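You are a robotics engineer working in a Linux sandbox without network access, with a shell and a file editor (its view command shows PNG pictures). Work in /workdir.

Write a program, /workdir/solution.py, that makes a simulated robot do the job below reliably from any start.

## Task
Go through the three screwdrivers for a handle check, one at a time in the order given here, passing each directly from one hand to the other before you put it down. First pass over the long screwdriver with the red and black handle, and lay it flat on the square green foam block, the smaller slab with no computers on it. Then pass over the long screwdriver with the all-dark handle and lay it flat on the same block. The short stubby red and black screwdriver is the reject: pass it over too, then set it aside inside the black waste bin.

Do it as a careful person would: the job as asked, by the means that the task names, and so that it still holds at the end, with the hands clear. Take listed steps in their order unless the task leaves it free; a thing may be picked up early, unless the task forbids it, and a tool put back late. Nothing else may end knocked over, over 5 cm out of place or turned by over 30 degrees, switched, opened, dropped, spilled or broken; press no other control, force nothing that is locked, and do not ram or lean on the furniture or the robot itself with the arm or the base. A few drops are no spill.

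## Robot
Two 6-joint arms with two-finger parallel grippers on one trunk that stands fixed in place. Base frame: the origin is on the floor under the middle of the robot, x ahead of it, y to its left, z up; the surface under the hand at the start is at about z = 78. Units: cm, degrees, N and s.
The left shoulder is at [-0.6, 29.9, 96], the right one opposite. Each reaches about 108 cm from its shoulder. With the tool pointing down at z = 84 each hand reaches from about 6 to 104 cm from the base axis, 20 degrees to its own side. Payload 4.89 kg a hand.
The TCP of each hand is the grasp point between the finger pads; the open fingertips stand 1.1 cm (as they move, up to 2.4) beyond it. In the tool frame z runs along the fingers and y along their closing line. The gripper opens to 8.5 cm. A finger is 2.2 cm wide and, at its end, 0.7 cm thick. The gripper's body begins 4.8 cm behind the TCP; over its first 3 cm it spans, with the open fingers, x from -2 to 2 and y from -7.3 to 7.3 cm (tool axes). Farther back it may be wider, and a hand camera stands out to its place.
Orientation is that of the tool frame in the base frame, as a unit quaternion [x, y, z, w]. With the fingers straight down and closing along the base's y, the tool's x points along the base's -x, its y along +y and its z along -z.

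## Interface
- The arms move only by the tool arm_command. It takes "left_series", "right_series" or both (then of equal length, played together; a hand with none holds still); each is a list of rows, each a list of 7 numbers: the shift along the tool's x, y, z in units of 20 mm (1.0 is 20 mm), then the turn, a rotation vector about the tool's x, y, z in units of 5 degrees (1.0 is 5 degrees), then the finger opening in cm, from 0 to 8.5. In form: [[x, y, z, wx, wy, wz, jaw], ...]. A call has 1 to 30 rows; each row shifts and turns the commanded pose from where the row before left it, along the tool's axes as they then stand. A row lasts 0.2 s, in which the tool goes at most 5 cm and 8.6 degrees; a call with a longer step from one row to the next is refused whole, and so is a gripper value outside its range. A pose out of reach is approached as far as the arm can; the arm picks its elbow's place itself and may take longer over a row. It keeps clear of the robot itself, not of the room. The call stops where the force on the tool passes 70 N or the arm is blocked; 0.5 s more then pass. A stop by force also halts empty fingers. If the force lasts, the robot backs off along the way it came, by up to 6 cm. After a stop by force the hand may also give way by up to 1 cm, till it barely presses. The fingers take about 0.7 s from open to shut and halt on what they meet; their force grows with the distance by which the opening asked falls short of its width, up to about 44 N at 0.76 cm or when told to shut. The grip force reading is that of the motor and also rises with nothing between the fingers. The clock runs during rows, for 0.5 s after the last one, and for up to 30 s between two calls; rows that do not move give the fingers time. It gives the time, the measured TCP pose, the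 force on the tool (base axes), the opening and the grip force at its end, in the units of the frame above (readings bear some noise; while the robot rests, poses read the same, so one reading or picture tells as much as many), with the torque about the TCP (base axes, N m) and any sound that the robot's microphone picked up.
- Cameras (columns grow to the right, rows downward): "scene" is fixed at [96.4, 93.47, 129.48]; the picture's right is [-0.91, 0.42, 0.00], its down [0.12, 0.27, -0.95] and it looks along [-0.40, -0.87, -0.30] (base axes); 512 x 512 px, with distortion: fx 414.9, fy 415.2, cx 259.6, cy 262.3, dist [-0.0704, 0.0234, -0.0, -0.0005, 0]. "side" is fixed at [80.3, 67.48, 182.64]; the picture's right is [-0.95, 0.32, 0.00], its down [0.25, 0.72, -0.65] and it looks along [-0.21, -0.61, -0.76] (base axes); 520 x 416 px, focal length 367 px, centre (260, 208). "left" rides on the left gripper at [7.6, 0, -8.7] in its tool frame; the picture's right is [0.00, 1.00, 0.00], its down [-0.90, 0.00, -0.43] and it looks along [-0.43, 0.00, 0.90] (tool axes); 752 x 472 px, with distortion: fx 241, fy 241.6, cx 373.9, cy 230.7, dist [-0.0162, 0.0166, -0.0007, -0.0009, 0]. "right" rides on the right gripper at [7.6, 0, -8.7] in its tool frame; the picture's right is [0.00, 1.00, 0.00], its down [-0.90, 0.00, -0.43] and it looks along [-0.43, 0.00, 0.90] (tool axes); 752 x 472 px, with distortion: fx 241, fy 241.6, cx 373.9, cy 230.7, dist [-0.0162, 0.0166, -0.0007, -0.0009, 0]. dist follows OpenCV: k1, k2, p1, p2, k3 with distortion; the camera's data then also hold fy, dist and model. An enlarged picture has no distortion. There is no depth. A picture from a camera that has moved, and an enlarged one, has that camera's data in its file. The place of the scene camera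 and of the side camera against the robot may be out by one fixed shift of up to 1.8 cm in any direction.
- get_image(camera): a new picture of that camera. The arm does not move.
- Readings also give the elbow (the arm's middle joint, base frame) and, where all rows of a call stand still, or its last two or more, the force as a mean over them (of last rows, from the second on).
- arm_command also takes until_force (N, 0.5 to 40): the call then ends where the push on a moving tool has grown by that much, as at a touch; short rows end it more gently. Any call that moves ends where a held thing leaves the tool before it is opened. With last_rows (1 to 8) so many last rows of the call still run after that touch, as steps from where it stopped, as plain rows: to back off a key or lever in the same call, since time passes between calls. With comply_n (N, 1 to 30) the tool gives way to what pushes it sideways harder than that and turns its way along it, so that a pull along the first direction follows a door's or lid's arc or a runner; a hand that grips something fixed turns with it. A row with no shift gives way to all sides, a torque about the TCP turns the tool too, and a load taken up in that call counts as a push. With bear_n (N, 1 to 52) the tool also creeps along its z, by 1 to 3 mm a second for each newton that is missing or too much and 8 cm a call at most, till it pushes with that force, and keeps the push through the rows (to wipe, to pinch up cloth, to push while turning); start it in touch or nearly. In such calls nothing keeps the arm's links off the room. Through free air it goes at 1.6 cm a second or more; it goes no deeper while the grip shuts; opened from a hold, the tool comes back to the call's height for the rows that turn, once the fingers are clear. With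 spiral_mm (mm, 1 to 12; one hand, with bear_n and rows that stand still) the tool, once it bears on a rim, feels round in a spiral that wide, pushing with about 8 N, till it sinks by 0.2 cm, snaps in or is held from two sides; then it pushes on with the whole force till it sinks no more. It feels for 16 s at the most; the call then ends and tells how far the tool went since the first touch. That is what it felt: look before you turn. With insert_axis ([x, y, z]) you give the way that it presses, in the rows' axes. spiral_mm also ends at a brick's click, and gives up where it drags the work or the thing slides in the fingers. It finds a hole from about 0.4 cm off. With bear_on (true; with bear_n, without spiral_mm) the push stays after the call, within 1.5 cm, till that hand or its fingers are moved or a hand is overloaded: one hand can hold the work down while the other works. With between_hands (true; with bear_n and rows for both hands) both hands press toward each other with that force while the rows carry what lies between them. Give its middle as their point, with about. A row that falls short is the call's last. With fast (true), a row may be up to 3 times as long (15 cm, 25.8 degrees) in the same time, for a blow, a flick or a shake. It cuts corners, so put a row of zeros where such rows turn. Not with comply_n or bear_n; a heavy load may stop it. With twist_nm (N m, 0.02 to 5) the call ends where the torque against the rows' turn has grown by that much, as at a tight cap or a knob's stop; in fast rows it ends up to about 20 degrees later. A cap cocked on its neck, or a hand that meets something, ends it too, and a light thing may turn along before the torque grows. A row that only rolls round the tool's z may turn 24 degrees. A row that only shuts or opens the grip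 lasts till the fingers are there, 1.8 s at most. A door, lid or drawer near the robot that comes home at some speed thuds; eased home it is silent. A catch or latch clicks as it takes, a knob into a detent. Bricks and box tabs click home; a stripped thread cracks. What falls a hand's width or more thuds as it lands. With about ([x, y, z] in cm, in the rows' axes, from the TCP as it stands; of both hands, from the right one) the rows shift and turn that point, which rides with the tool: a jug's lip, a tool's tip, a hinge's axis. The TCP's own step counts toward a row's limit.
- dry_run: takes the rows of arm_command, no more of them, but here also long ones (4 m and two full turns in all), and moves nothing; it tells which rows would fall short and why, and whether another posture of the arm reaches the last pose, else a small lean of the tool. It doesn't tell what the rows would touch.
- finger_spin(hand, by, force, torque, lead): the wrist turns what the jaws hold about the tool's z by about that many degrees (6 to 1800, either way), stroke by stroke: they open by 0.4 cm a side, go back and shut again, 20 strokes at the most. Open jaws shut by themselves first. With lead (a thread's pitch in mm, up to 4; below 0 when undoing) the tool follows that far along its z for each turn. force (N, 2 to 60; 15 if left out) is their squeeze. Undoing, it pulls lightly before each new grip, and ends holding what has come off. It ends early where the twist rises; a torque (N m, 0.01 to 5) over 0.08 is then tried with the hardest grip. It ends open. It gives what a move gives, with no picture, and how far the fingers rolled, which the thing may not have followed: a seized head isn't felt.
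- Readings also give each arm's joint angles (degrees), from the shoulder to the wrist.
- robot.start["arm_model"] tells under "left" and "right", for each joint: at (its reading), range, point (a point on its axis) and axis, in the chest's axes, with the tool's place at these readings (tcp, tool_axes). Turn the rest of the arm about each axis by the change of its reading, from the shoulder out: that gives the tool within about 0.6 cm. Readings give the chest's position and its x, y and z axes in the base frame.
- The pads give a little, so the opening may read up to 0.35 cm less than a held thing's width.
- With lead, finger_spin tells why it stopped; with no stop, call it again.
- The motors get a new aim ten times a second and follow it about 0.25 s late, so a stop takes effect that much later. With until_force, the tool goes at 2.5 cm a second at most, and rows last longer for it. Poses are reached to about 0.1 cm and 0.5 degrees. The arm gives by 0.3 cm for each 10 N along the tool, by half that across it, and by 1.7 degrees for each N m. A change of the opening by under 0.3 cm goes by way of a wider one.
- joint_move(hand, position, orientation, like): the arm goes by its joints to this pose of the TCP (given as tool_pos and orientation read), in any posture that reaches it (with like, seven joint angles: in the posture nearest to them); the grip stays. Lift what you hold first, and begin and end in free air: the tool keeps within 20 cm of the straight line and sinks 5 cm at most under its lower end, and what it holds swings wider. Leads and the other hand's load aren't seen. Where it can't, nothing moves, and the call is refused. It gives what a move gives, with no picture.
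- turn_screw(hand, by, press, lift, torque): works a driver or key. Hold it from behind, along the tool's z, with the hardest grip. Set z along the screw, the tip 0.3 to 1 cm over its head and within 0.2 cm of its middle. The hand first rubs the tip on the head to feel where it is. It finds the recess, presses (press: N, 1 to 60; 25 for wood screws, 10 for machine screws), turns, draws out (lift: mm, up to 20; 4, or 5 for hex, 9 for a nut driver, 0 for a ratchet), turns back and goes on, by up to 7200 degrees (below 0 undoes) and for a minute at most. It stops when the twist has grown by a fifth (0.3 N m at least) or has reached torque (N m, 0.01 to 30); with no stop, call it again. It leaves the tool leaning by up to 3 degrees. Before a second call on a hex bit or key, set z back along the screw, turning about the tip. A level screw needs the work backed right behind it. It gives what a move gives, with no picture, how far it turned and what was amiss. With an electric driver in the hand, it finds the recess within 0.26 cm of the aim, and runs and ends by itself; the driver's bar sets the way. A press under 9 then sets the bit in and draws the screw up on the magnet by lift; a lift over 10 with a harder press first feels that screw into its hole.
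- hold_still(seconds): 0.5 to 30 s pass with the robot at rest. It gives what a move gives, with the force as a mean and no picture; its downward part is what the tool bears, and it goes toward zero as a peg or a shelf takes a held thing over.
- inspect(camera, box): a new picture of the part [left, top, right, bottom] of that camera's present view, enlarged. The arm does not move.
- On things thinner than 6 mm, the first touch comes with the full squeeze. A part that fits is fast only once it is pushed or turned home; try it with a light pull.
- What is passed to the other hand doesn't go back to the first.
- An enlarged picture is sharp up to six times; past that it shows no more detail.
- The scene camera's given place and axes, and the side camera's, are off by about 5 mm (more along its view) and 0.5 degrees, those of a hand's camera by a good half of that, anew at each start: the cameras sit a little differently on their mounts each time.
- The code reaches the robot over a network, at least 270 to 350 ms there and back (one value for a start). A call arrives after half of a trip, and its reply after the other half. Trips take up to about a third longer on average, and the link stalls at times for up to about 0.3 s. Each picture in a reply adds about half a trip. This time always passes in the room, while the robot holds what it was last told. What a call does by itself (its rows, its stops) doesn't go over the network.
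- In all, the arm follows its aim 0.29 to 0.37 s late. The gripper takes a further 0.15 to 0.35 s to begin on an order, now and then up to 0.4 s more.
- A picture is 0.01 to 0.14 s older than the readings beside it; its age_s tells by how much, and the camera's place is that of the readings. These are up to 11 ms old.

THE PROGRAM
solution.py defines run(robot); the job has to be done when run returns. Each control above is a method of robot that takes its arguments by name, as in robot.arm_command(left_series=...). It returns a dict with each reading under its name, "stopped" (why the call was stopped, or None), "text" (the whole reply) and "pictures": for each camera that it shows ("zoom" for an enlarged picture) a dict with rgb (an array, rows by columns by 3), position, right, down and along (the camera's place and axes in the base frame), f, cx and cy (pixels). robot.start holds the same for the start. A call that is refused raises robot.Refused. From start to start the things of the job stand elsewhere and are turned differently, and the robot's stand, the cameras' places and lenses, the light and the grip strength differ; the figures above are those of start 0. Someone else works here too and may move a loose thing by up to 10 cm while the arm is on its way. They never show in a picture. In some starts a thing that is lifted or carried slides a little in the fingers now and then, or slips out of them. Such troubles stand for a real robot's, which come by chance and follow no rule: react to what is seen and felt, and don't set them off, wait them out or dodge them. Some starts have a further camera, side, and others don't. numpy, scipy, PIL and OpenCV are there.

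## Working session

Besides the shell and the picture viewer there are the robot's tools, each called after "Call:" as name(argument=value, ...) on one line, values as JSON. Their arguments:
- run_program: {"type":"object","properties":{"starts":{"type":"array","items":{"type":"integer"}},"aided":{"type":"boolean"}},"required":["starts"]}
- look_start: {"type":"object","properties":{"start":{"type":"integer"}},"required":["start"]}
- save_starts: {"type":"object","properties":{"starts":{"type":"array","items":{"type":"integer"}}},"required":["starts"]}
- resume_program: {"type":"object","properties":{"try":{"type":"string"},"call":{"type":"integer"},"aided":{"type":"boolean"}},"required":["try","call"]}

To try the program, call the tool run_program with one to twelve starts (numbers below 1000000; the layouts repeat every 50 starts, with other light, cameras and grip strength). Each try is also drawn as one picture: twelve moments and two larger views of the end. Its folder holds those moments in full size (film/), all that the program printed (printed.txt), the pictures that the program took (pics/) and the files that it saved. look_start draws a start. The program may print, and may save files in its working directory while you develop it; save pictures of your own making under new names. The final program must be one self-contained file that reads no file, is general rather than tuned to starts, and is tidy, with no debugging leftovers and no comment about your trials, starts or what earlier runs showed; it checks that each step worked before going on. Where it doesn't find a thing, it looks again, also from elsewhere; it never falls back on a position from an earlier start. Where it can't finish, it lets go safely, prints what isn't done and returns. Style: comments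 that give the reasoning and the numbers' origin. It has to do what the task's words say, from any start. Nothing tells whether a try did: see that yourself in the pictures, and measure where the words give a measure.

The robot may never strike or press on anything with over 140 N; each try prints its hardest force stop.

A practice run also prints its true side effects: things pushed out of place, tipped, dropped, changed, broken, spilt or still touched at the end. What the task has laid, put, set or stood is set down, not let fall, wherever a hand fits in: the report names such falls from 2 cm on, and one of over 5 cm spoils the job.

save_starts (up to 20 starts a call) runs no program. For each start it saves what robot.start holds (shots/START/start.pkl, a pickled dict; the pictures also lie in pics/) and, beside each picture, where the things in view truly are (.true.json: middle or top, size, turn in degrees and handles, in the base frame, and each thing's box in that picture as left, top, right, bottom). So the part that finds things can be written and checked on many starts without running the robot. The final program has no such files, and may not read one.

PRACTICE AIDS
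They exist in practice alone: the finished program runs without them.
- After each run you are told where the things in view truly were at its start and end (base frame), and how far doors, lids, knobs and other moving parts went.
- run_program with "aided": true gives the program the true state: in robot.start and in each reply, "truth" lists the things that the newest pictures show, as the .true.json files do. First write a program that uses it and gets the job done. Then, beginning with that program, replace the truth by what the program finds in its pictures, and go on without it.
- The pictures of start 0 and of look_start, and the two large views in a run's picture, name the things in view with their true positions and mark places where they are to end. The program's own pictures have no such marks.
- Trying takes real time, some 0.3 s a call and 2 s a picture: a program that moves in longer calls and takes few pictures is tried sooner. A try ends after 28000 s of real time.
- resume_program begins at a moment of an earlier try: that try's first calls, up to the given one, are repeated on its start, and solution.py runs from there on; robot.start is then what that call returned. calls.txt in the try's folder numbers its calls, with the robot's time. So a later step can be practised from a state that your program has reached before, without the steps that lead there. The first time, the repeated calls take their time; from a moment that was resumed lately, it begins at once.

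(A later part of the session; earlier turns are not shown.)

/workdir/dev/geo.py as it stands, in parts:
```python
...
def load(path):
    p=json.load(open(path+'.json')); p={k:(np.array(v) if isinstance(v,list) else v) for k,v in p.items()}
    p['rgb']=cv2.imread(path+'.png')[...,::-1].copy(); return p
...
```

View /workdir/pics/end033.png

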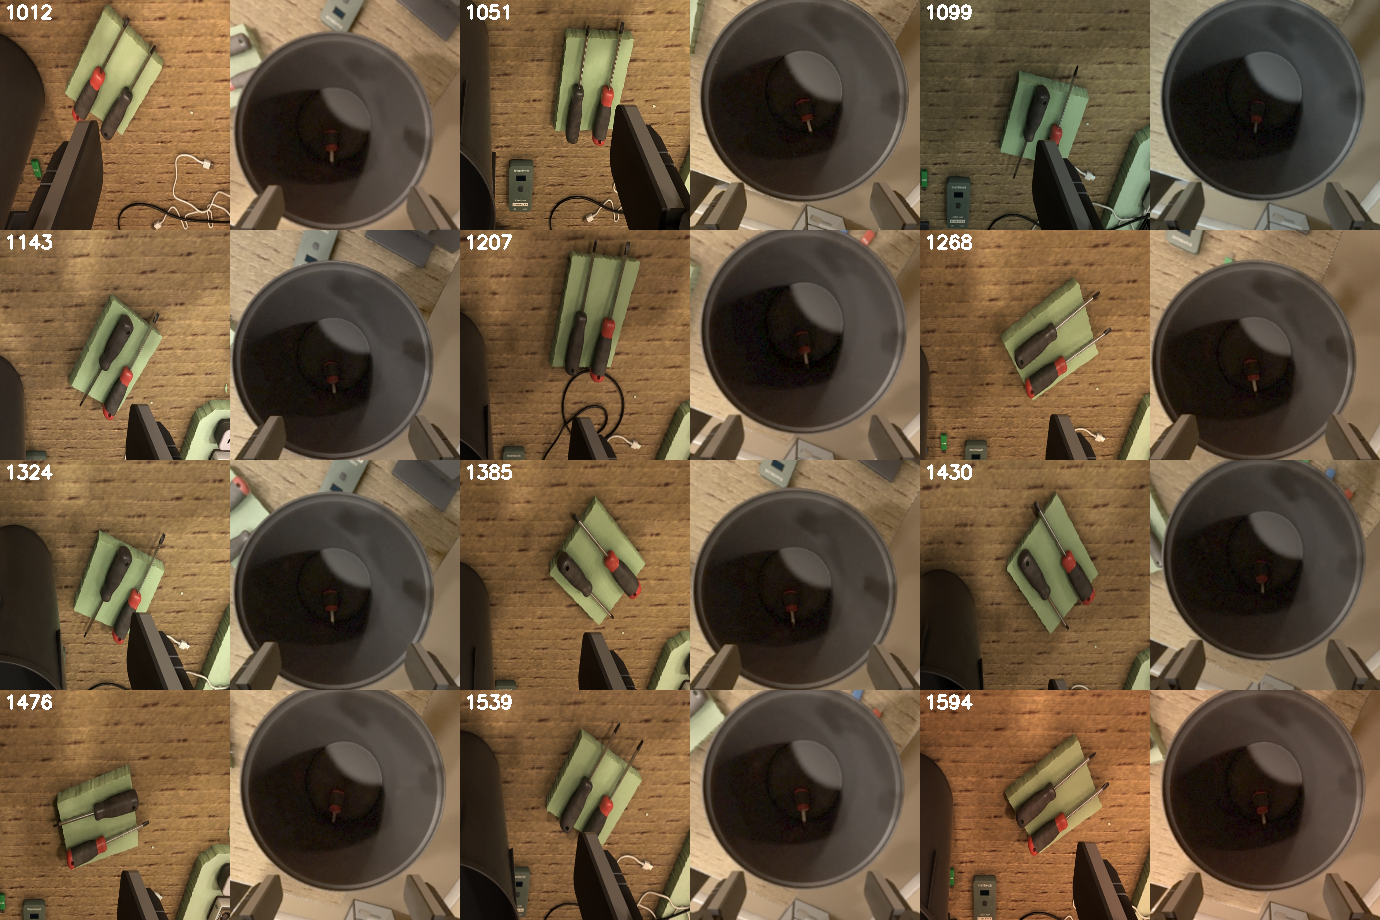

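Call:
run_program(starts=[2000,2052,2103,2154,2205,2256,2308,2359,2410,2461,2513,2564])

```text
start 2000: the program ran to its end; ended at 371 s after 150 calls; force stops 0; side effects: none; picture: runs/034_start2000/film.png
truly, at the start (base frame, cm): flat screwdriver middle [59.9, 38.3, 79.5], turned -48.0 degrees; foam block middle [70.5, -0.3, 79.2], turned 6.0 degrees; cross screwdriver middle [56.3, -39.5, 79.5], turned 174.0 degrees; stubby screwdriver middle [55.3, -18.1, 79.6], turned -52.0 degrees; waste bin middle [83.2, -35.5, 91.5], turned -166.0 degrees
truly, at the end (base frame, cm): flat screwdriver middle [73.1, -0.1, 82.0], turned 84.0 degrees; foam block middle [70.5, -0.2, 79.2], turned 6.0 degrees; cross screwdriver middle [67.0, 0.7, 82.0], turned 81.0 degrees; stubby screwdriver middle [78.3, -37.7, 81.5], turned -136.0 degrees; waste bin middle [83.2, -35.5, 91.5], turned -166.0 degrees; network cable middle [50.3, 14.6, 78.3]
truly, parts that move: grey cable a-end plug latch turns from 0 (shut) to 4 (open) degrees: -0 at the start, -0 to -0 on the way, -0 at the end; yellow cable a-end plug latch turns from 0 (shut) to 4 (open) degrees: -0 at the start, -0 to -0 on the way, -0 at the end; yellow cable b-end plug latch turns from 0 (shut) to 4 (open) degrees: -0 at the start, -0 to -0 on the way, -0 at the end; charge level button slides from 0 (shut) to 1 (open) mm: -0 at the start, -0 to -0 on the way, -0 at the end; monitor power button slides from 0 (shut) to 2 (open) mm: -0 at the start, -0 to -0 on the way, -0 at the end
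long dark screwdriver: it has been moved
All three were passed over; the long ones lie on the block, the stubby is in the bin.

start 2052: the program ran to its end; ended at 383 s after 146 calls; force stops 0; side effects: none; picture: runs/034_start2052/film.png
truly, at the start (base frame, cm): flat screwdriver middle [55.0, 38.2, 79.5], turned -171.0 degrees; foam block middle [73.2, 9.2, 79.2], turned 128.0 degrees; cross screwdriver middle [59.8, -43.1, 79.5], turned 50.0 degrees; stubby screwdriver middle [49.9, -16.6, 79.6], turned 161.0 degrees; waste bin middle [84.2, -28.1, 91.5], turned 78.0 degrees
truly, at the end (base frame, cm): flat screwdriver middle [70.3, 11.4, 82.0], turned -156.0 degrees; foam block middle [73.2, 9.2, 79.2], turned 128.0 degrees; cross screwdriver middle [75.4, 6.1, 82.0], turned 24.0 degrees; stubby screwdriver middle [79.2, -30.8, 81.7], turned -137.0 degrees; waste bin middle [84.2, -28.1, 91.5], turned 78.0 degrees; network cable middle [50.3, 14.6, 78.3]
truly, parts that move: node 1 cooling fan turns from 0 (shut) to 360 (open) degrees: -0 at the start, -0 to -0 on the way, -0 at the end; yellow cable a-end plug latch turns from 0 (shut) to 4 (open) degrees: -0 at the start, -0 to -0 on the way, -0 at the end; yellow cable b-end plug latch turns from 0 (shut) to 4 (open) degrees: -0 at the start, -0 to -0 on the way, -0 at the end; charge level button slides from 0 (shut) to 1 (open) mm: -0 at the start, -0 to -0 on the way, -0 at the end; monitor power button slides from 0 (shut) to 2 (open) mm: -0 at the start, -0 to -0 on the way, -0 at the end
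stubby screwdriver: it has been moved
All three were passed over; the long ones lie on the block, the stubby is in the bin.

start 2103: the program ran to its end; ended at 348 s after 136 calls; force stops 0; side effects: none; picture: runs/034_start2103/film.png
truly, at the start (base frame, cm): flat screwdriver middle [54.8, 22.6, 79.5], turned -80.0 degrees; foam block middle [75.4, 1.7, 79.2], turned -167.0 degrees; cross screwdriver middle [51.1, -39.6, 79.5], turned 71.0 degrees; stubby screwdriver middle [41.0, -15.1, 79.6], turned -112.0 degrees; waste bin middle [76.4, -34.1, 91.5], turned -162.0 degrees
truly, at the end (base frame, cm): flat screwdriver middle [71.7, 2.6, 82.0], turned 90.0 degrees; foam block middle [75.4, 1.7, 79.2], turned -167.0 degrees; cross screwdriver middle [78.7, 2.9, 82.0], turned 89.0 degrees; stubby screwdriver middle [72.7, -37.0, 79.7], turned -133.0 degrees; waste bin middle [76.4, -34.1, 91.5], turned -162.0 degrees; network cable middle [45.3, 14.6, 78.3]
truly, parts that move: yellow cable b-end plug latch turns from 0 (shut) to 4 (open) degrees: -0 at the start, -0 to -0 on the way, -0 at the end; yellow cable a-end plug latch turns from 0 (shut) to 4 (open) degrees: -0 at the start, -0 to -0 on the way, -0 at the end; charge level button slides from 0 (shut) to 1 (open) mm: -0 at the start, -0 to -0 on the way, -0 at the end
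All three were passed over; the long ones lie on the block, the stubby is in the bin.

start 2154: the program ran to its end; ended at 343 s after 134 calls; force stops 0; side effects: none; picture: runs/034_start2154/film.png
truly, at the start (base frame, cm): flat screwdriver middle [57.5, 15.0, 79.5], turned 121.0 degrees; foam block middle [80.1, -4.9, 79.2], turned -162.0 degrees; cross screwdriver middle [51.1, -37.4, 79.5], turned 56.0 degrees; stubby screwdriver middle [41.8, -15.9, 79.6], turned -56.0 degrees; waste bin middle [72.8, -36.9, 91.5], turned 1.0 degrees
truly, at the end (base frame, cm): flat screwdriver middle [76.5, -3.8, 82.0], turned 94.0 degrees; foam block middle [80.2, -4.8, 79.2], turned -162.0 degrees; cross screwdriver middle [83.3, -3.0, 82.0], turned 93.0 degrees; stubby screwdriver middle [67.6, -38.9, 81.4], turned -144.0 degrees; waste bin middle [72.8, -36.9, 91.5], turned 1.0 degrees; network cable middle [45.3, 14.6, 78.3]
truly, parts that move: yellow cable b-end plug latch turns from 0 (shut) to 4 (open) degrees: -0 at the start, -0 to -0 on the way, -0 at the end; yellow cable a-end plug latch turns from 0 (shut) to 4 (open) degrees: -0 at the start, -0 to -0 on the way, -0 at the end; node 1 cooling fan turns from 0 (shut) to 360 (open) degrees: -0 at the start, -0 to -0 on the way, -0 at the end; node 1 power button slides from 0 (shut) to 1 (open) mm: -0 at the start, -0 to -0 on the way, -0 at the end; charge level button slides from 0 (shut) to 1 (open) mm: -0 at the start, -0 to -0 on the way, -0 at the end; monitor power button slides from 0 (shut) to 2 (open) mm: -0 at the start, -0 to -0 on the way, -0 at the end
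All three were passed over; the long ones lie on the block, the stubby is in the bin.

start 2205: the program ran to its end; ended at 353 s after 139 calls; force stops 0; side effects: none; picture: runs/034_start2205/film.png
truly, at the start (base frame, cm): flat screwdriver middle [51.6, 38.7, 79.5], turned -161.0 degrees; foam block middle [77.1, -0.7, 79.2], turned -5.0 degrees; cross screwdriver middle [53.0, -32.0, 79.5], turned 90.0 degrees; stubby screwdriver middle [47.4, -12.8, 79.6], turned 88.0 degrees; waste bin middle [73.5, -31.0, 91.5], turned 125.0 degrees
truly, at the end (base frame, cm): flat screwdriver middle [73.7, 1.5, 82.0], turned 72.0 degrees; foam block middle [77.2, -0.8, 79.2], turned -5.0 degrees; cross screwdriver middle [80.5, 0.4, 82.0], turned 71.0 degrees; stubby screwdriver middle [68.5, -32.8, 81.4], turned -143.0 degrees; waste bin middle [73.5, -31.0, 91.5], turned 125.0 degrees; network cable middle [45.3, 14.6, 78.3]
truly, parts that move: node 1 cooling fan turns from 0 (shut) to 360 (open) degrees: -0 at the start, -0 to -0 on the way, -0 at the end; power strip switch turns from -11 (shut) to 11 (open) degrees: -11 at the start, -11 to -11 on the way, -11 at the end; yellow cable b-end plug latch turns from 0 (shut) to 4 (open) degrees: -0 at the start, -0 to -0 on the way, -0 at the end; yellow cable a-end plug latch turns from 0 (shut) to 4 (open) degrees: -0 at the start, -0 to -0 on the way, -0 at the end; charge level button slides from 0 (shut) to 1 (open) mm: -0 at the start, -0 to -0 on the way, -0 at the end; monitor power button slides from 0 (shut) to 2 (open) mm: -0 at the start, -0 to -0 on the way, -0 at the end
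All three were passed over; the long ones lie on the block, the stubby is in the bin.

start 2256: the program ran to its end; ended at 344 s after 131 calls; force stops 0; side effects: none; picture: runs/034_start2256/film.png
truly, at the start (base frame, cm): flat screwdriver middle [63.5, 25.6, 79.5], turned 78.0 degrees; foam block middle [71.4, 1.1, 79.2], turned 95.0 degrees; cross screwdriver middle [59.8, -43.9, 79.5], turned -148.0 degrees; stubby screwdriver middle [58.8, -18.3, 79.6], turned -58.0 degrees; waste bin middle [84.8, -26.2, 91.5], turned -174.0 degrees
truly, at the end (base frame, cm): flat screwdriver middle [70.6, 4.5, 82.0], turned 172.0 degrees; foam block middle [71.4, 1.1, 79.2], turned 95.0 degrees; cross screwdriver middle [71.9, -2.8, 82.0], turned -10.0 degrees; stubby screwdriver middle [79.8, -28.8, 81.6], turned -137.0 degrees; waste bin middle [84.8, -26.2, 91.5], turned -174.0 degrees; network cable middle [50.3, 14.6, 78.3]
truly, parts that move: yellow cable b-end plug latch turns from 0 (shut) to 4 (open) degrees: -0 at the start, -0 to -0 on the way, -0 at the end; yellow cable a-end plug latch turns from 0 (shut) to 4 (open) degrees: -0 at the start, -0 to -0 on the way, -0 at the end; node 1 power button slides from 0 (shut) to 1 (open) mm: -0 at the start, -0 to -0 on the way, -0 at the end; charge level button slides from 0 (shut) to 1 (open) mm: -0 at the start, -0 to -0 on the way, -0 at the end; monitor power button slides from 0 (shut) to 2 (open) mm: -0 at the start, -0 to -0 on the way, -0 at the end
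All three were passed over; the long ones lie on the block, the stubby is in the bin.

start 2308: the program ran to its end; ended at 472 s after 190 calls; force stops 0; side effects: none; picture: runs/034_start2308/film.png
truly, at the start (base frame, cm): flat screwdriver middle [68.0, 36.0, 79.5], turned 90.0 degrees; foam block middle [89.0, -11.7, 79.2], turned 64.0 degrees; cross screwdriver middle [61.8, -47.2, 79.5], turned -7.0 degrees; stubby screwdriver middle [54.8, -23.9, 79.6], turned 76.0 degrees; waste bin middle [87.1, -40.1, 91.5], turned -1.0 degrees
truly, at the end (base frame, cm): flat screwdriver middle [89.1, -8.5, 81.8], turned 146.0 degrees; foam block middle [88.9, -11.7, 79.2], turned 64.0 degrees; cross screwdriver middle [85.3, -13.8, 82.0], turned 142.0 degrees; stubby screwdriver middle [81.8, -42.0, 81.6], turned -145.0 degrees; waste bin middle [87.1, -40.1, 91.5], turned -1.0 degrees; network cable middle [55.3, 14.6, 78.3]
truly, parts that move: node 1 power button slides from 0 (shut) to 1 (open) mm: -0 at the start, -0 to -0 on the way, -0 at the end; yellow cable b-end plug latch turns from 0 (shut) to 4 (open) degrees: -0 at the start, -0 to -0 on the way, -0 at the end; yellow cable a-end plug latch turns from 0 (shut) to 4 (open) degrees: -0 at the start, -0 to -0 on the way, -0 at the end; monitor power button slides from 0 (shut) to 2 (open) mm: -0 at the start, -0 to -0 on the way, -0 at the end; charge level button slides from 0 (shut) to 1 (open) mm: -0 at the start, -0 to -0 on the way, -0 at the end
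long red and black screwdriver: it slipped out of the left hand
long red and black screwdriver: it slipped out of the left hand
long red and black screwdriver: it slipped out of the left hand
All three were passed over; the long ones lie on the block, the stubby is in the bin.

start 2359: the program ran to its end; ended at 335 s after 132 calls; force stops 0; side effects: none; picture: runs/034_start2359/film.png
truly, at the start (base frame, cm): flat screwdriver middle [60.8, 38.9, 79.5], turned -97.0 degrees; foam block middle [71.0, 0.3, 79.2], turned -95.0 degrees; cross screwdriver middle [57.7, -32.0, 79.5], turned -132.0 degrees; stubby screwdriver middle [49.0, -12.2, 79.6], turned -15.0 degrees; waste bin middle [84.8, -31.9, 91.5], turned -170.0 degrees
truly, at the end (base frame, cm): flat screwdriver middle [69.9, 4.0, 82.0], turned 164.0 degrees; foam block middle [71.0, 0.3, 79.2], turned -95.0 degrees; cross screwdriver middle [70.3, -2.8, 82.0], turned -18.0 degrees; stubby screwdriver middle [80.0, -34.8, 81.6], turned -136.0 degrees; waste bin middle [84.8, -31.9, 91.5], turned -170.0 degrees; network cable middle [50.3, 19.6, 78.3]
truly, parts that move: power strip switch turns from -11 (shut) to 11 (open) degrees: -11 at the start, -11 to -11 on the way, -11 at the end; node 1 cooling fan turns from 0 (shut) to 360 (open) degrees: -0 at the start, -0 to -0 on the way, -0 at the end; yellow cable a-end plug latch turns from 0 (shut) to 4 (open) degrees: -0 at the start, -0 to -0 on the way, -0 at the end; yellow cable b-end plug latch turns from 0 (shut) to 4 (open) degrees: -0 at the start, -0 to -0 on the way, -0 at the end; charge level button slides from 0 (shut) to 1 (open) mm: -0 at the start, -0 to -0 on the way, -0 at the end; monitor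 power button slides from 0 (shut) to 2 (open) mm: -0 at the start, -0 to -0 on the way, -0 at the end
stubby screwdriver: it slipped out of the right hand
All three were passed over; the long ones lie on the block, the stubby is in the bin.

start 2410: the program ran to its end; ended at 351 s after 136 calls; force stops 0; side effects: none; picture: runs/034_start2410/film.png
truly, at the start (base frame, cm): flat screwdriver middle [63.0, 31.0, 79.5], turned 90.0 degrees; foam block middle [85.6, -6.7, 79.2], turned 165.0 degrees; cross screwdriver middle [63.4, -23.5, 79.5], turned 87.0 degrees; stubby screwdriver middle [53.0, -16.5, 79.6], turned 37.0 degrees; waste bin middle [81.4, -41.4, 91.5], turned -5.0 degrees
truly, at the end (base frame, cm): flat screwdriver middle [85.9, -2.7, 82.0], turned 151.0 degrees; foam block middle [85.6, -6.7, 79.2], turned 165.0 degrees; cross screwdriver middle [86.6, -10.5, 82.0], turned -26.0 degrees; stubby screwdriver middle [76.0, -43.2, 81.8], turned -146.0 degrees; waste bin middle [81.4, -41.4, 91.5], turned -5.0 degrees
truly, parts that move: yellow cable a-end plug latch turns from 0 (shut) to 4 (open) degrees: -0 at the start, -0 to -0 on the way, -0 at the end; node 1 power button slides from 0 (shut) to 1 (open) mm: -0 at the start, -0 to -0 on the way, -0 at the end; charge level button slides from 0 (shut) to 1 (open) mm: -0 at the start, -0 to -0 on the way, -0 at the end; node 1 cooling fan turns from 0 (shut) to 360 (open) degrees: -0 at the start, -0 to -0 on the way, -0 at the end; yellow cable b-end plug latch turns from 0 (shut) to 4 (open) degrees: -0 at the start, -0 to -0 on the way, -0 at the end; monitor power button slides from 0 (shut) to 2 (open) mm: -0 at the start, -0 to -0 on the way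, -0 at the end
All three were passed over; the long ones lie on the block, the stubby is in the bin.

start 2461: the program ran to its end; ended at 360 s after 145 calls; force stops 0; side effects: none; picture: runs/034_start2461/film.png
truly, at the start (base frame, cm): flat screwdriver middle [43.2, 34.5, 79.5], turned -41.0 degrees; foam block middle [78.4, -6.2, 79.2], turned 40.0 degrees; cross screwdriver middle [55.7, -21.1, 79.5], turned -89.0 degrees; stubby screwdriver middle [39.9, -17.4, 79.6], turned -133.0 degrees; waste bin middle [77.7, -44.3, 91.5], turned -106.0 degrees
truly, at the end (base frame, cm): flat screwdriver middle [76.0, -9.6, 82.0], turned -62.0 degrees; foam block middle [78.4, -6.2, 79.2], turned 40.0 degrees; cross screwdriver middle [80.6, -4.0, 82.0], turned 120.0 degrees; stubby screwdriver middle [71.9, -44.8, 81.9], turned -157.0 degrees; waste bin middle [77.7, -44.3, 91.5], turned -106.0 degrees
truly, parts that move: grey cable a-end plug latch turns from 0 (shut) to 4 (open) degrees: -0 at the start, -0 to -0 on the way, -0 at the end; yellow cable b-end plug latch turns from 0 (shut) to 4 (open) degrees: -0 at the start, -0 to -0 on the way, -0 at the end; yellow cable a-end plug latch turns from 0 (shut) to 4 (open) degrees: -0 at the start, -0 to -0 on the way, -0 at the end; node 1 power button slides from 0 (shut) to 1 (open) mm: -0 at the start, -0 to -0 on the way, -0 at the end; charge level button slides from 0 (shut) to 1 (open) mm: -0 at the start, -0 to -0 on the way, -0 at the end; node 1 cooling fan turns from 0 (shut) to 360 (open) degrees: -0 at the start, -0 to -0 on the way, -0 at the end; monitor power button slides from 0 (shut) to 2 (open) mm: -0 at the start, -0 to -0 on the way, -0 at the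 end
All three were passed over; the long ones lie on the block, the stubby is in the bin.

start 2513: the program ran to its end; ended at 349 s after 137 calls; force stops 0; side effects: none; picture: runs/034_start2513/film.png
truly, at the start (base frame, cm): flat screwdriver middle [55.0, 34.1, 79.5], turned 15.0 degrees; foam block middle [76.8, -8.7, 79.2], turned -5.0 degrees; cross screwdriver middle [52.8, -32.3, 79.5], turned -46.0 degrees; stubby screwdriver middle [45.1, -20.1, 79.6], turned 177.0 degrees; waste bin middle [78.8, -43.7, 91.5], turned -119.0 degrees
truly, at the end (base frame, cm): flat screwdriver middle [73.1, -6.5, 82.0], turned 73.0 degrees; foam block middle [76.8, -8.6, 79.2], turned -5.0 degrees; cross screwdriver middle [79.4, -8.7, 82.0], turned 73.0 degrees; stubby screwdriver middle [74.8, -45.9, 79.3], turned -154.0 degrees; waste bin middle [78.8, -43.7, 91.5], turned -119.0 degrees
truly, parts that move: yellow cable a-end plug latch turns from 0 (shut) to 4 (open) degrees: -0 at the start, -0 to -0 on the way, -0 at the end; charge level button slides from 0 (shut) to 1 (open) mm: -0 at the start, -0 to -0 on the way, -0 at the end; yellow cable b-end plug latch turns from 0 (shut) to 4 (open) degrees: -0 at the start, -0 to -0 on the way, -0 at the end
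All three were passed over; the long ones lie on the block, the stubby is in the bin.

start 2564: the program ran to its end; ended at 353 s after 134 calls; force stops 0; side effects: none; picture: runs/034_start2564/film.png
truly, at the start (base frame, cm): flat screwdriver middle [68.0, 17.9, 79.5], turned 101.0 degrees; foam block middle [83.8, -7.9, 79.2], turned -172.0 degrees; cross screwdriver middle [61.6, -34.2, 79.5], turned -94.0 degrees; stubby screwdriver middle [55.5, -19.2, 79.6], turned -179.0 degrees; waste bin middle [84.2, -38.8, 91.5], turned 126.0 degrees
truly, at the end (base frame, cm): flat screwdriver middle [82.1, -4.3, 82.0], turned 172.0 degrees; foam block middle [83.8, -7.9, 79.2], turned -172.0 degrees; cross screwdriver middle [81.3, -11.0, 82.0], turned 173.0 degrees; stubby screwdriver middle [78.9, -40.4, 81.6], turned -149.0 degrees; waste bin middle [84.2, -38.8, 91.5], turned 126.0 degrees
truly, parts that move: yellow cable b-end plug latch turns from 0 (shut) to 4 (open) degrees: -0 at the start, -0 to -0 on the way, -0 at the end; node 1 power button slides from 0 (shut) to 1 (open) mm: -0 at the start, -0 to -0 on the way, -0 at the end; charge level button slides from 0 (shut) to 1 (open) mm: -0 at the start, -0 to -0 on the way, -0 at the end; yellow cable a-end plug latch turns from 0 (shut) to 4 (open) degrees: -0 at the start, -0 to -0 on the way, -0 at the end; monitor power button slides from 0 (shut) to 2 (open) mm: -0 at the start, -0 to -0 on the way, -0 at the end
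All three were passed over; the long ones lie on the block, the stubby is in the bin.
```

```bash
cd /workdir && tail -28 runs/034_start2359/calls.txt; echo; tail -30 runs/034_start2256/calls.txt; ls runs/034_start2359/pics | tail -24 | grep png; ls runs/034_start2359/film; cat runs/034_start2359/printed.txt
```

```text
105 246.7 s arm_command
106 248.9 s arm_command
107 250.9 s arm_command
108 253.5 s arm_command
109 255.7 s arm_command
110 256.2 s get_image
111 256.8 s get_image
112 261.1 s arm_command
113 268.0 s arm_command
114 272.9 s arm_command
115 279.1 s arm_command
116 279.5 s get_image
117 287.1 s arm_command
118 293.9 s arm_command
119 300.7 s arm_command
120 306.3 s arm_command
121 307.4 s arm_command
122 309.6 s arm_command
123 316.2 s arm_command
124 316.6 s get_image
125 322.8 s arm_command
126 325.4 s arm_command
127 325.7 s get_image
128 326.2 s get_image
129 329.7 s inspect
130 330.5 s get_image
131 331.3 s get_image
132 334.8 s inspect

102 249.0 s arm_command
103 251.2 s arm_command
104 254.7 s arm_command
105 256.9 s arm_command
106 258.9 s arm_command
107 261.6 s arm_command
108 263.8 s arm_command
109 264.2 s get_image
110 264.8 s get_image
111 269.2 s arm_command
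112 276.4 s arm_command
113 281.1 s arm_command
114 287.2 s arm_command
115 287.6 s get_image
116 293.1 s arm_command
117 300.0 s arm_command
118 306.9 s arm_command
119 312.8 s arm_command
120 314.4 s arm_command
121 316.6 s arm_command
122 322.2 s arm_command
123 324.5 s arm_command
124 328.2 s get_image
125 334.1 s arm_command
126 334.4 s get_image
127 335.0 s get_image
128 338.5 s inspect
129 339.3 s get_image
130 340.0 s get_image
131 343.3 s inspect
130_left.png
131_right.png
140_left.png
141_right.png
148_right.png
157_right.png
161_left.png
162_right.png
163_zoom.png
164_left.png
165_right.png
166_zoom.png
00_0s.png
01_17s.png
02_35s.png
03_62s.png
04_84s.png
05_102s.png
06_126s.png
07_150s.png
08_182s.png
09_233s.png
10_279s.png
11_335s.png
stubby screwdriver: it slipped out of the right hand
All three were passed over; the long ones lie on the block, the stubby is in the bin.
```

View /workdir/runs/034_start2359/film.png

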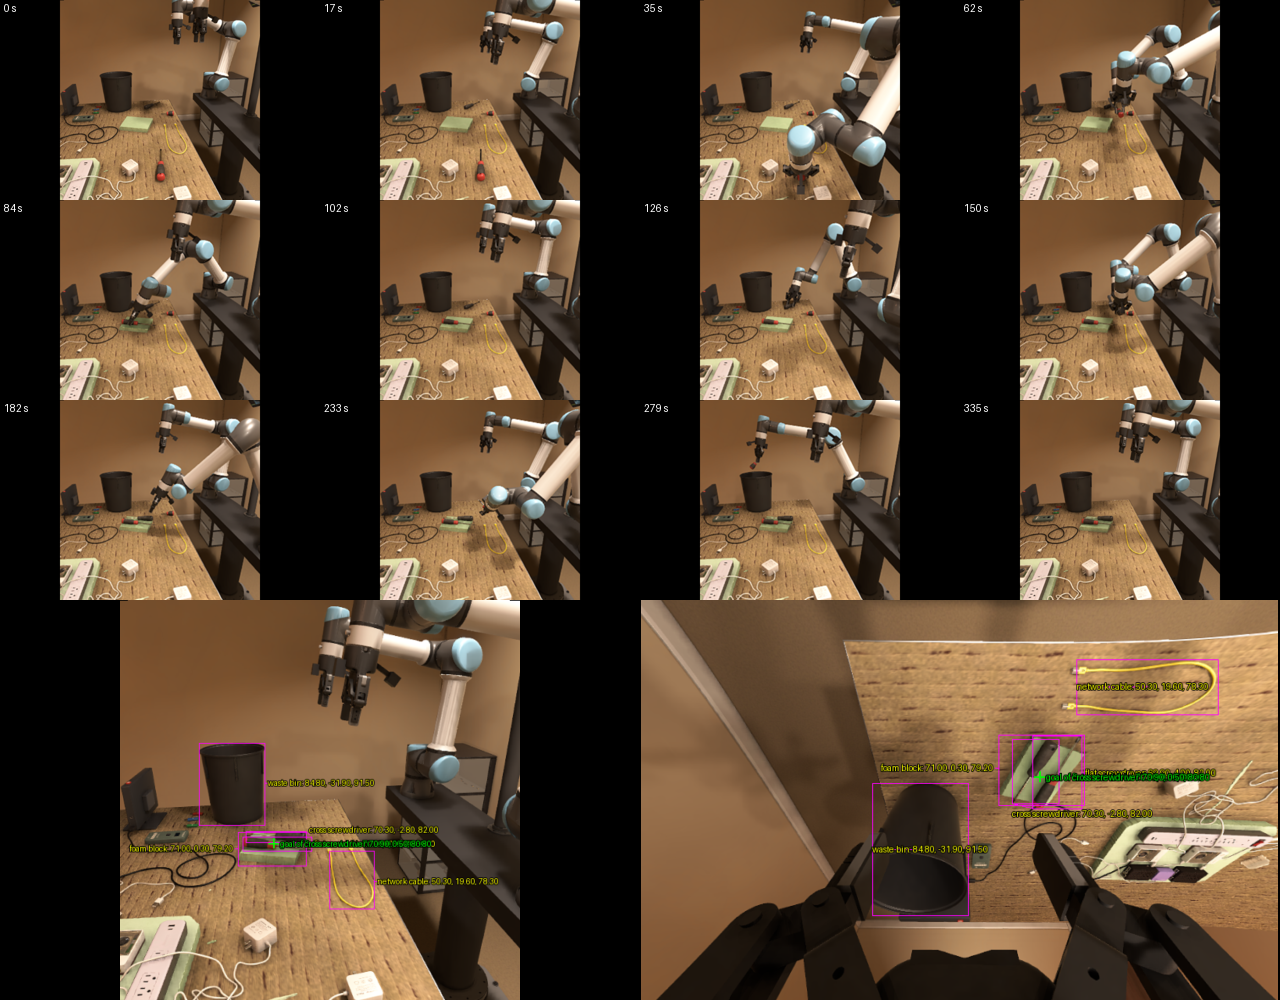

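Call:
run_program(starts=[3015,3066,3117,3169,3220,3271,3322,3373,3425,3477,3528,3579])

```text
start 3015: the program ran to its end; ended at 342 s after 134 calls; force stops 0; side effects: none; picture: runs/035_start3015/film.png
truly, at the start (base frame, cm): flat screwdriver middle [55.7, 36.1, 79.5], turned 86.0 degrees; foam block middle [74.4, -0.5, 79.2], turned 18.0 degrees; cross screwdriver middle [45.2, -41.4, 79.5], turned -154.0 degrees; stubby screwdriver middle [45.6, -15.9, 79.6], turned 24.0 degrees; waste bin middle [70.9, -37.6, 91.5], turned -4.0 degrees
truly, at the end (base frame, cm): flat screwdriver middle [77.5, 1.0, 82.0], turned 94.0 degrees; foam block middle [74.4, -0.5, 79.2], turned 18.0 degrees; cross screwdriver middle [70.6, -2.1, 82.0], turned -87.0 degrees; stubby screwdriver middle [65.6, -39.2, 81.5], turned -146.0 degrees; waste bin middle [70.9, -37.6, 91.5], turned -4.0 degrees; network cable middle [45.3, 14.6, 78.3]
truly, parts that move: yellow cable a-end plug latch turns from 0 (shut) to 4 (open) degrees: -0 at the start, -0 to -0 on the way, -0 at the end; node 1 power button slides from 0 (shut) to 1 (open) mm: -0 at the start, -0 to -0 on the way, -0 at the end; yellow cable b-end plug latch turns from 0 (shut) to 4 (open) degrees: -0 at the start, -0 to -0 on the way, -0 at the end; charge level button slides from 0 (shut) to 1 (open) mm: -0 at the start, -0 to -0 on the way, -0 at the end; node 1 cooling fan turns from 0 (shut) to 360 (open) degrees: -0 at the start, -0 to -0 on the way, -0 at the end
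All three were passed over; the long ones lie on the block, the stubby is in the bin.

start 3066: the program ran to its end; ended at 349 s after 133 calls; force stops 0; side effects: none; picture: runs/035_start3066/film.png
truly, at the start (base frame, cm): flat screwdriver middle [57.6, 38.7, 79.5], turned 20.0 degrees; foam block middle [83.5, -9.6, 79.2], turned -167.0 degrees; cross screwdriver middle [53.4, -35.6, 79.5], turned 23.0 degrees; stubby screwdriver middle [50.4, -20.3, 79.6], turned -110.0 degrees; waste bin middle [79.1, -37.7, 91.5], turned -88.0 degrees
truly, at the end (base frame, cm): flat screwdriver middle [79.5, -9.2, 82.0], turned 104.0 degrees; foam block middle [83.6, -9.6, 79.2], turned -167.0 degrees; cross screwdriver middle [86.0, -7.8, 82.0], turned 103.0 degrees; stubby screwdriver middle [74.0, -39.9, 81.4], turned -145.0 degrees; waste bin middle [79.1, -37.7, 91.5], turned -88.0 degrees; network cable middle [50.3, 14.6, 78.3]
truly, parts that move: yellow cable a-end plug latch turns from 0 (shut) to 4 (open) degrees: -0 at the start, -0 to -0 on the way, -0 at the end; yellow cable b-end plug latch turns from 0 (shut) to 4 (open) degrees: -0 at the start, -0 to -0 on the way, -0 at the end; charge level button slides from 0 (shut) to 1 (open) mm: -0 at the start, -0 to -0 on the way, -0 at the end; monitor power button slides from 0 (shut) to 2 (open) mm: -0 at the start, -0 to -0 on the way, -0 at the end
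All three were passed over; the long ones lie on the block, the stubby is in the bin.

start 3117: the program ran to its end; ended at 372 s after 148 calls; force stops 0; side effects: none; picture: runs/035_start3117/film.png
truly, at the start (base frame, cm): flat screwdriver middle [55.6, 39.3, 79.5], turned -173.0 degrees; foam block middle [69.9, 3.8, 79.2], turned -91.0 degrees; cross screwdriver middle [58.2, -30.0, 79.5], turned -134.0 degrees; stubby screwdriver middle [51.0, -15.3, 79.6], turned -90.0 degrees; waste bin middle [83.7, -31.7, 91.5], turned -77.0 degrees
truly, at the end (base frame, cm): flat screwdriver middle [69.6, 7.4, 82.0], turned 165.0 degrees; foam block middle [69.9, 3.8, 79.2], turned -92.0 degrees; cross screwdriver middle [70.1, 0.6, 82.0], turned -16.0 degrees; stubby screwdriver middle [78.3, -32.6, 81.6], turned -150.0 degrees; waste bin middle [83.7, -31.7, 91.5], turned -77.0 degrees; network cable middle [50.3, 14.6, 78.3]
truly, parts that move: node 1 cooling fan turns from 0 (shut) to 360 (open) degrees: -0 at the start, -0 to -0 on the way, -0 at the end; power strip switch turns from -11 (shut) to 11 (open) degrees: -11 at the start, -11 to -11 on the way, -11 at the end; yellow cable b-end plug latch turns from 0 (shut) to 4 (open) degrees: -0 at the start, -0 to -0 on the way, -0 at the end; yellow cable a-end plug latch turns from 0 (shut) to 4 (open) degrees: -0 at the start, -0 to -0 on the way, -0 at the end; node 1 power button slides from 0 (shut) to 1 (open) mm: -0 at the start, -0 to -0 on the way, -0 at the end
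stubby screwdriver: it slipped out of the left hand
All three were passed over; the long ones lie on the block, the stubby is in the bin.

start 3169: the program ran to its end; ended at 374 s after 153 calls; force stops 0; side effects: none; picture: runs/035_start3169/film.png
truly, at the start (base frame, cm): flat screwdriver middle [57.9, 41.7, 79.5], turned 161.0 degrees; foam block middle [67.4, 18.8, 79.2], turned 89.0 degrees; cross screwdriver middle [55.4, -27.6, 79.5], turned 152.0 degrees; stubby screwdriver middle [48.2, -7.2, 79.6], turned 15.0 degrees; waste bin middle [79.7, -22.1, 91.5], turned 179.0 degrees
truly, at the end (base frame, cm): flat screwdriver middle [66.7, 15.2, 82.0], turned -14.0 degrees; foam block middle [67.3, 18.8, 79.2], turned 89.0 degrees; cross screwdriver middle [68.9, 22.1, 82.0], turned -11.0 degrees; stubby screwdriver middle [74.9, -24.6, 81.6], turned -141.0 degrees; waste bin middle [79.7, -22.1, 91.5], turned 179.0 degrees; network cable middle [50.3, 19.6, 78.3]
truly, parts that move: node 1 cooling fan turns from 0 (shut) to 360 (open) degrees: -0 at the start, -0 to -0 on the way, -0 at the end; yellow cable a-end plug latch turns from 0 (shut) to 4 (open) degrees: -0 at the start, -0 to -0 on the way, -0 at the end; yellow cable b-end plug latch turns from 0 (shut) to 4 (open) degrees: -0 at the start, -0 to -0 on the way, -0 at the end; charge level button slides from 0 (shut) to 1 (open) mm: -0 at the start, -0 to -0 on the way, -0 at the end; monitor power button slides from 0 (shut) to 2 (open) mm: -0 at the start, -0 to -0 on the way, -0 at the end
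long red and black screwdriver: the left hand didn't get hold of it
All three were passed over; the long ones lie on the block, the stubby is in the bin.

start 3220: the program ran to its end; ended at 349 s after 134 calls; force stops 0; side effects: none; picture: runs/035_start3220/film.png
truly, at the start (base frame, cm): flat screwdriver middle [58.7, 36.5, 79.5], turned -81.0 degrees; foam block middle [79.5, 2.2, 79.2], turned -1.0 degrees; cross screwdriver middle [60.0, -34.0, 79.5], turned -76.0 degrees; stubby screwdriver middle [48.9, -9.8, 79.6], turned 79.0 degrees; waste bin middle [82.4, -36.8, 91.5], turned 63.0 degrees
truly, at the end (base frame, cm): flat screwdriver middle [78.4, 5.8, 82.0], turned 166.0 degrees; foam block middle [79.4, 2.2, 79.2], turned -1.0 degrees; cross screwdriver middle [76.8, -0.4, 82.0], turned 165.0 degrees; stubby screwdriver middle [77.0, -38.6, 81.7], turned -148.0 degrees; waste bin middle [82.4, -36.8, 91.5], turned 63.0 degrees; network cable middle [50.3, 14.6, 78.3]
truly, parts that move: grey cable a-end plug latch turns from 0 (shut) to 4 (open) degrees: -0 at the start, -0 to -0 on the way, -0 at the end; power strip switch turns from -11 (shut) to 11 (open) degrees: -11 at the start, -11 to -11 on the way, -11 at the end; yellow cable a-end plug latch turns from 0 (shut) to 4 (open) degrees: -0 at the start, -0 to -0 on the way, -0 at the end; yellow cable b-end plug latch turns from 0 (shut) to 4 (open) degrees: -0 at the start, -0 to -0 on the way, -0 at the end; node 1 power button slides from 0 (shut) to 1 (open) mm: -0 at the start, -0 to -0 on the way, -0 at the end; charge level button slides from 0 (shut) to 1 (open) mm: -0 at the start, -0 to -0 on the way, -0 at the end; monitor power button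 slides from 0 (shut) to 2 (open) mm: -0 at the start, -0 to -0 on the way, -0 at the end
All three were passed over; the long ones lie on the block, the stubby is in the bin.

start 3271: the program ran to its end; ended at 339 s after 134 calls; force stops 0; side effects: none; picture: runs/035_start3271/film.png
truly, at the start (base frame, cm): flat screwdriver middle [54.3, 44.3, 79.5], turned -153.0 degrees; foam block middle [71.4, 5.4, 79.2], turned -12.0 degrees; cross screwdriver middle [57.1, -36.5, 79.5], turned 40.0 degrees; stubby screwdriver middle [47.9, -13.9, 79.6], turned 113.0 degrees; waste bin middle [82.3, -22.6, 91.5], turned -101.0 degrees
truly, at the end (base frame, cm): flat screwdriver middle [67.5, 5.6, 82.0], turned -116.0 degrees; foam block middle [71.5, 5.4, 79.2], turned -12.0 degrees; cross screwdriver middle [74.7, 5.2, 82.0], turned 65.0 degrees; stubby screwdriver middle [77.3, -24.8, 81.6], turned -140.0 degrees; waste bin middle [82.3, -22.6, 91.5], turned -101.0 degrees; network cable middle [50.3, 19.6, 78.3]
truly, parts that move: power strip switch turns from -11 (shut) to 11 (open) degrees: -11 at the start, -11 to -11 on the way, -11 at the end; node 1 cooling fan turns from 0 (shut) to 360 (open) degrees: -0 at the start, -0 to -0 on the way, -0 at the end; yellow cable b-end plug latch turns from 0 (shut) to 4 (open) degrees: -0 at the start, -0 to -0 on the way, -0 at the end; yellow cable a-end plug latch turns from 0 (shut) to 4 (open) degrees: -0 at the start, -0 to -0 on the way, -0 at the end; charge level button slides from 0 (shut) to 1 (open) mm: -0 at the start, -0 to -0 on the way, -0 at the end
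All three were passed over; the long ones lie on the block, the stubby is in the bin.

start 3322: the program ran to its end; ended at 358 s after 138 calls; force stops 0; side effects: none; picture: runs/035_start3322/film.png
truly, at the start (base frame, cm): flat screwdriver middle [55.1, 34.4, 79.5], turned 157.0 degrees; foam block middle [69.7, 3.4, 79.2], turned -63.0 degrees; cross screwdriver middle [54.5, -41.3, 79.5], turned -98.0 degrees; stubby screwdriver middle [48.8, -17.9, 79.6], turned 20.0 degrees; waste bin middle [77.3, -29.9, 91.5], turned 169.0 degrees
truly, at the end (base frame, cm): flat screwdriver middle [68.1, 6.2, 82.0], turned -167.0 degrees; foam block middle [69.7, 3.4, 79.2], turned -63.0 degrees; cross screwdriver middle [71.7, 0.4, 82.0], turned 13.0 degrees; stubby screwdriver middle [73.8, -32.8, 79.7], turned -125.0 degrees; waste bin middle [77.3, -29.9, 91.5], turned 168.0 degrees; network cable middle [50.3, 14.6, 78.3]
truly, parts that move: node 1 cooling fan turns from 0 (shut) to 360 (open) degrees: -0 at the start, -0 to -0 on the way, -0 at the end; yellow cable a-end plug latch turns from 0 (shut) to 4 (open) degrees: -0 at the start, -0 to -0 on the way, -0 at the end; node 1 power button slides from 0 (shut) to 1 (open) mm: -0 at the start, -0 to -0 on the way, -0 at the end; charge level button slides from 0 (shut) to 1 (open) mm: -0 at the start, -0 to -0 on the way, -0 at the end; yellow cable b-end plug latch turns from 0 (shut) to 4 (open) degrees: -0 at the start, -0 to -0 on the way, -0 at the end
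All three were passed over; the long ones lie on the block, the stubby is in the bin.

start 3373: the program ran to its end; ended at 385 s after 149 calls; force stops 0; side effects: none; picture: runs/035_start3373/film.png
truly, at the start (base frame, cm): flat screwdriver middle [51.2, 32.3, 79.5], turned 14.0 degrees; foam block middle [65.0, -2.2, 79.2], turned 58.0 degrees; cross screwdriver middle [53.0, -37.0, 79.5], turned 90.0 degrees; stubby screwdriver middle [46.9, -26.8, 79.6], turned -75.0 degrees; waste bin middle [71.2, -44.7, 91.5], turned 82.0 degrees
truly, at the end (base frame, cm): flat screwdriver middle [66.2, 0.3, 82.0], turned 136.0 degrees; foam block middle [65.0, -2.2, 79.2], turned 58.0 degrees; cross screwdriver middle [62.7, -5.5, 82.0], turned -45.0 degrees; stubby screwdriver middle [65.6, -45.9, 81.6], turned -151.0 degrees; waste bin middle [71.2, -44.7, 91.5], turned 82.0 degrees
truly, parts that move: yellow cable a-end plug latch turns from 0 (shut) to 4 (open) degrees: -0 at the start, -0 to -0 on the way, -0 at the end; yellow cable b-end plug latch turns from 0 (shut) to 4 (open) degrees: -0 at the start, -0 to -0 on the way, -0 at the end; node 1 power button slides from 0 (shut) to 1 (open) mm: -0 at the start, -0 to -0 on the way, -0 at the end; charge level button slides from 0 (shut) to 1 (open) mm: -0 at the start, -0 to -0 on the way, -0 at the end
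long dark screwdriver: it has been moved
All three were passed over; the long ones lie on the block, the stubby is in the bin.

start 3425: the program ran to its end; ended at 382 s after 150 calls; force stops 0; side effects: none; picture: runs/035_start3425/film.png
truly, at the start (base frame, cm): flat screwdriver middle [58.3, 40.3, 79.5], turned -31.0 degrees; foam block middle [83.6, -3.3, 79.2], turned -18.0 degrees; cross screwdriver middle [56.8, -32.1, 79.5], turned -116.0 degrees; stubby screwdriver middle [46.9, -7.6, 79.6], turned 32.0 degrees; waste bin middle [83.1, -30.8, 91.5], turned 176.0 degrees
truly, at the end (base frame, cm): flat screwdriver middle [83.5, 0.6, 82.0], turned 149.0 degrees; foam block middle [83.6, -3.2, 79.2], turned -18.0 degrees; cross screwdriver middle [79.6, -4.9, 82.0], turned 149.0 degrees; stubby screwdriver middle [77.9, -32.4, 81.5], turned -146.0 degrees; waste bin middle [83.1, -30.8, 91.5], turned 176.0 degrees; network cable middle [50.3, 19.6, 78.3]
truly, parts that move: grey cable a-end plug latch turns from 0 (shut) to 4 (open) degrees: -0 at the start, -0 to -0 on the way, -0 at the end; yellow cable b-end plug latch turns from 0 (shut) to 4 (open) degrees: -0 at the start, -0 to -0 on the way, -0 at the end; yellow cable a-end plug latch turns from 0 (shut) to 4 (open) degrees: -0 at the start, -0 to -0 on the way, -0 at the end; charge level button slides from 0 (shut) to 1 (open) mm: -0 at the start, -0 to -0 on the way, -0 at the end; monitor power button slides from 0 (shut) to 2 (open) mm: -0 at the start, -0 to -0 on the way, -0 at the end
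long dark screwdriver: it has been moved
All three were passed over; the long ones lie on the block, the stubby is in the bin.

start 3477: the program ran to its end; ended at 343 s after 132 calls; force stops 0; side effects: none; picture: runs/035_start3477/film.png
truly, at the start (base frame, cm): flat screwdriver middle [69.3, 25.5, 79.5], turned 88.0 degrees; foam block middle [74.9, -1.7, 79.2], turned 162.0 degrees; cross screwdriver middle [58.4, -33.5, 79.5], turned -26.0 degrees; stubby screwdriver middle [52.8, -19.8, 79.6], turned -156.0 degrees; waste bin middle [86.9, -38.8, 91.5], turned -40.0 degrees
truly, at the end (base frame, cm): flat screwdriver middle [71.5, -1.8, 82.0], turned -120.0 degrees; foam block middle [74.9, -1.8, 79.2], turned 162.0 degrees; cross screwdriver middle [78.6, -3.3, 82.0], turned 57.0 degrees; stubby screwdriver middle [81.6, -40.4, 81.7], turned -150.0 degrees; waste bin middle [86.9, -38.8, 91.5], turned -40.0 degrees
truly, parts that move: node 1 power button slides from 0 (shut) to 1 (open) mm: -0 at the start, -0 to -0 on the way, -0 at the end; yellow cable a-end plug latch turns from 0 (shut) to 4 (open) degrees: -0 at the start, -0 to -0 on the way, -0 at the end; yellow cable b-end plug latch turns from 0 (shut) to 4 (open) degrees: -0 at the start, -0 to -0 on the way, -0 at the end; charge level button slides from 0 (shut) to 1 (open) mm: -0 at the start, -0 to -0 on the way, -0 at the end; monitor power button slides from 0 (shut) to 2 (open) mm: -0 at the start, -0 to -0 on the way, -0 at the end
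All three were passed over; the long ones lie on the block, the stubby is in the bin.

start 3528: the program ran to its end; ended at 359 s after 136 calls; force stops 0; side effects: none; picture: runs/035_start3528/film.png
truly, at the start (base frame, cm): flat screwdriver middle [55.0, 43.0, 79.5], turned 132.0 degrees; foam block middle [75.6, 4.3, 79.2], turned 110.0 degrees; cross screwdriver middle [53.5, -30.9, 79.5], turned -111.0 degrees; stubby screwdriver middle [51.3, -8.4, 79.6], turned 158.0 degrees; waste bin middle [74.2, -33.3, 91.5], turned -177.0 degrees
truly, at the end (base frame, cm): flat screwdriver middle [73.1, 7.4, 82.0], turned -174.0 degrees; foam block middle [75.6, 4.3, 79.2], turned 110.0 degrees; cross screwdriver middle [74.3, 0.9, 82.0], turned -176.0 degrees; stubby screwdriver middle [69.3, -35.6, 81.4], turned -142.0 degrees; waste bin middle [74.2, -33.3, 91.5], turned -177.0 degrees; network cable middle [50.3, 19.6, 78.3]
truly, parts that move: node 1 cooling fan turns from 0 (shut) to 360 (open) degrees: -0 at the start, -0 to -0 on the way, -0 at the end; yellow cable b-end plug latch turns from 0 (shut) to 4 (open) degrees: -0 at the start, -0 to -0 on the way, -0 at the end; yellow cable a-end plug latch turns from 0 (shut) to 4 (open) degrees: -0 at the start, -0 to -0 on the way, -0 at the end; charge level button slides from 0 (shut) to 1 (open) mm: -0 at the start, -0 to -0 on the way, -0 at the end; node 1 power button slides from 0 (shut) to 1 (open) mm: -0 at the start, -0 to -0 on the way, -0 at the end
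All three were passed over; the long ones lie on the block, the stubby is in the bin.

start 3579: the program ran to its end; ended at 342 s after 134 calls; force stops 0; side effects: none; picture: runs/035_start3579/film.png
truly, at the start (base frame, cm): flat screwdriver middle [57.9, 35.8, 79.5], turned -152.0 degrees; foam block middle [78.9, -7.0, 79.2], turned 158.0 degrees; cross screwdriver middle [58.2, -46.5, 79.5], turned -100.0 degrees; stubby screwdriver middle [50.2, -25.5, 79.6], turned 172.0 degrees; waste bin middle [81.2, -43.4, 91.5], turned -128.0 degrees
truly, at the end (base frame, cm): flat screwdriver middle [82.6, -8.2, 82.0], turned 55.0 degrees; foam block middle [79.0, -6.9, 79.2], turned 158.0 degrees; cross screwdriver middle [76.8, -4.4, 82.0], turned 54.0 degrees; stubby screwdriver middle [75.7, -44.3, 81.7], turned -156.0 degrees; waste bin middle [81.2, -43.4, 91.5], turned -128.0 degrees
truly, parts that move: node 1 cooling fan turns from 0 (shut) to 360 (open) degrees: -0 at the start, -0 to -0 on the way, -0 at the end; power strip switch turns from -11 (shut) to 11 (open) degrees: -11 at the start, -11 to -11 on the way, -11 at the end; grey cable a-end plug latch turns from 0 (shut) to 4 (open) degrees: -0 at the start, -0 to -0 on the way, -0 at the end; node 1 power button slides from 0 (shut) to 1 (open) mm: -0 at the start, -0 to -0 on the way, -0 at the end; charge level button slides from 0 (shut) to 1 (open) mm: -0 at the start, -0 to -0 on the way, -0 at the end; yellow cable a-end plug latch turns from 0 (shut) to 4 (open) degrees: -0 at the start, -0 to -0 on the way, -0 at the end; yellow cable b-end plug latch turns from 0 (shut) to 4 (open) degrees: -0 at the start, -0 to -0 on the way, -0 at the end; monitor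 power button slides from 0 (shut) to 2 (open) mm: -0 at the start, -0 to -0 on the way, -0 at the end
All three were passed over; the long ones lie on the block, the stubby is in the bin.
```

```bash
cd /workdir && head -36 runs/035_start3169/calls.txt | tr '\n' ';'; ls runs/035_start3169/pics | grep png | head -20 | tr '\n' ' '; python - <<'E'
import glob,cv2,numpy as np,json
ps=[p for p in sorted(glob.glob('/workdir/runs/035_start3169/pics/*.png')) if 'left' in p][:9]
tiles=[]
for p in ps:
    im=cv2.resize(cv2.imread(p),(470,295)); j=json.load(open(p[:-3]+'json'))
    cv2.putText(im,p.split('/')[-1]+' '+str(np.round(j['position'],1)),(4,18),0,0.5,(255,255,255),1); tiles.append(im)
cv2.imwrite('/workdir/pics/miss3169.png',np.vstack([np.hstack(tiles[i:i+3]) for i in range(0,9,3)]))
E
```

```text
1 2.7 s arm_command;2 5.1 s arm_command;3 5.4 s get_image;4 5.9 s get_image;5 10.0 s inspect;6 13.3 s arm_command;7 15.6 s arm_command;8 21.6 s arm_command;9 21.8 s get_image;10 24.1 s arm_command;11 25.8 s arm_command;12 26.0 s get_image;13 28.7 s arm_command;14 29.0 s get_image;15 32.6 s arm_command;16 35.3 s arm_command;17 37.2 s arm_command;18 39.8 s arm_command;19 45.8 s arm_command;20 47.8 s arm_command;21 50.5 s arm_command;22 50.8 s get_image;23 51.3 s get_image;24 56.2 s inspect;25 59.5 s arm_command;26 61.6 s arm_command;27 64.9 s arm_command;28 65.2 s get_image;29 67.1 s arm_command;30 67.3 s get_image;31 70.0 s arm_command;32 70.3 s get_image;33 73.9 s arm_command;34 76.0 s arm_command;35 78.5 s arm_command;36 82.2 s arm_command;000_left.png 000_right.png 000_scene.png 000_side.png 004_left.png 005_right.png 006_zoom.png 012_left.png 015_left.png 018_left.png 028_left.png 029_right.png 031_zoom.png 037_left.png 039_left.png 041_left.png 050_left.png 051_right.png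 062_left.png 063_right.png 
```

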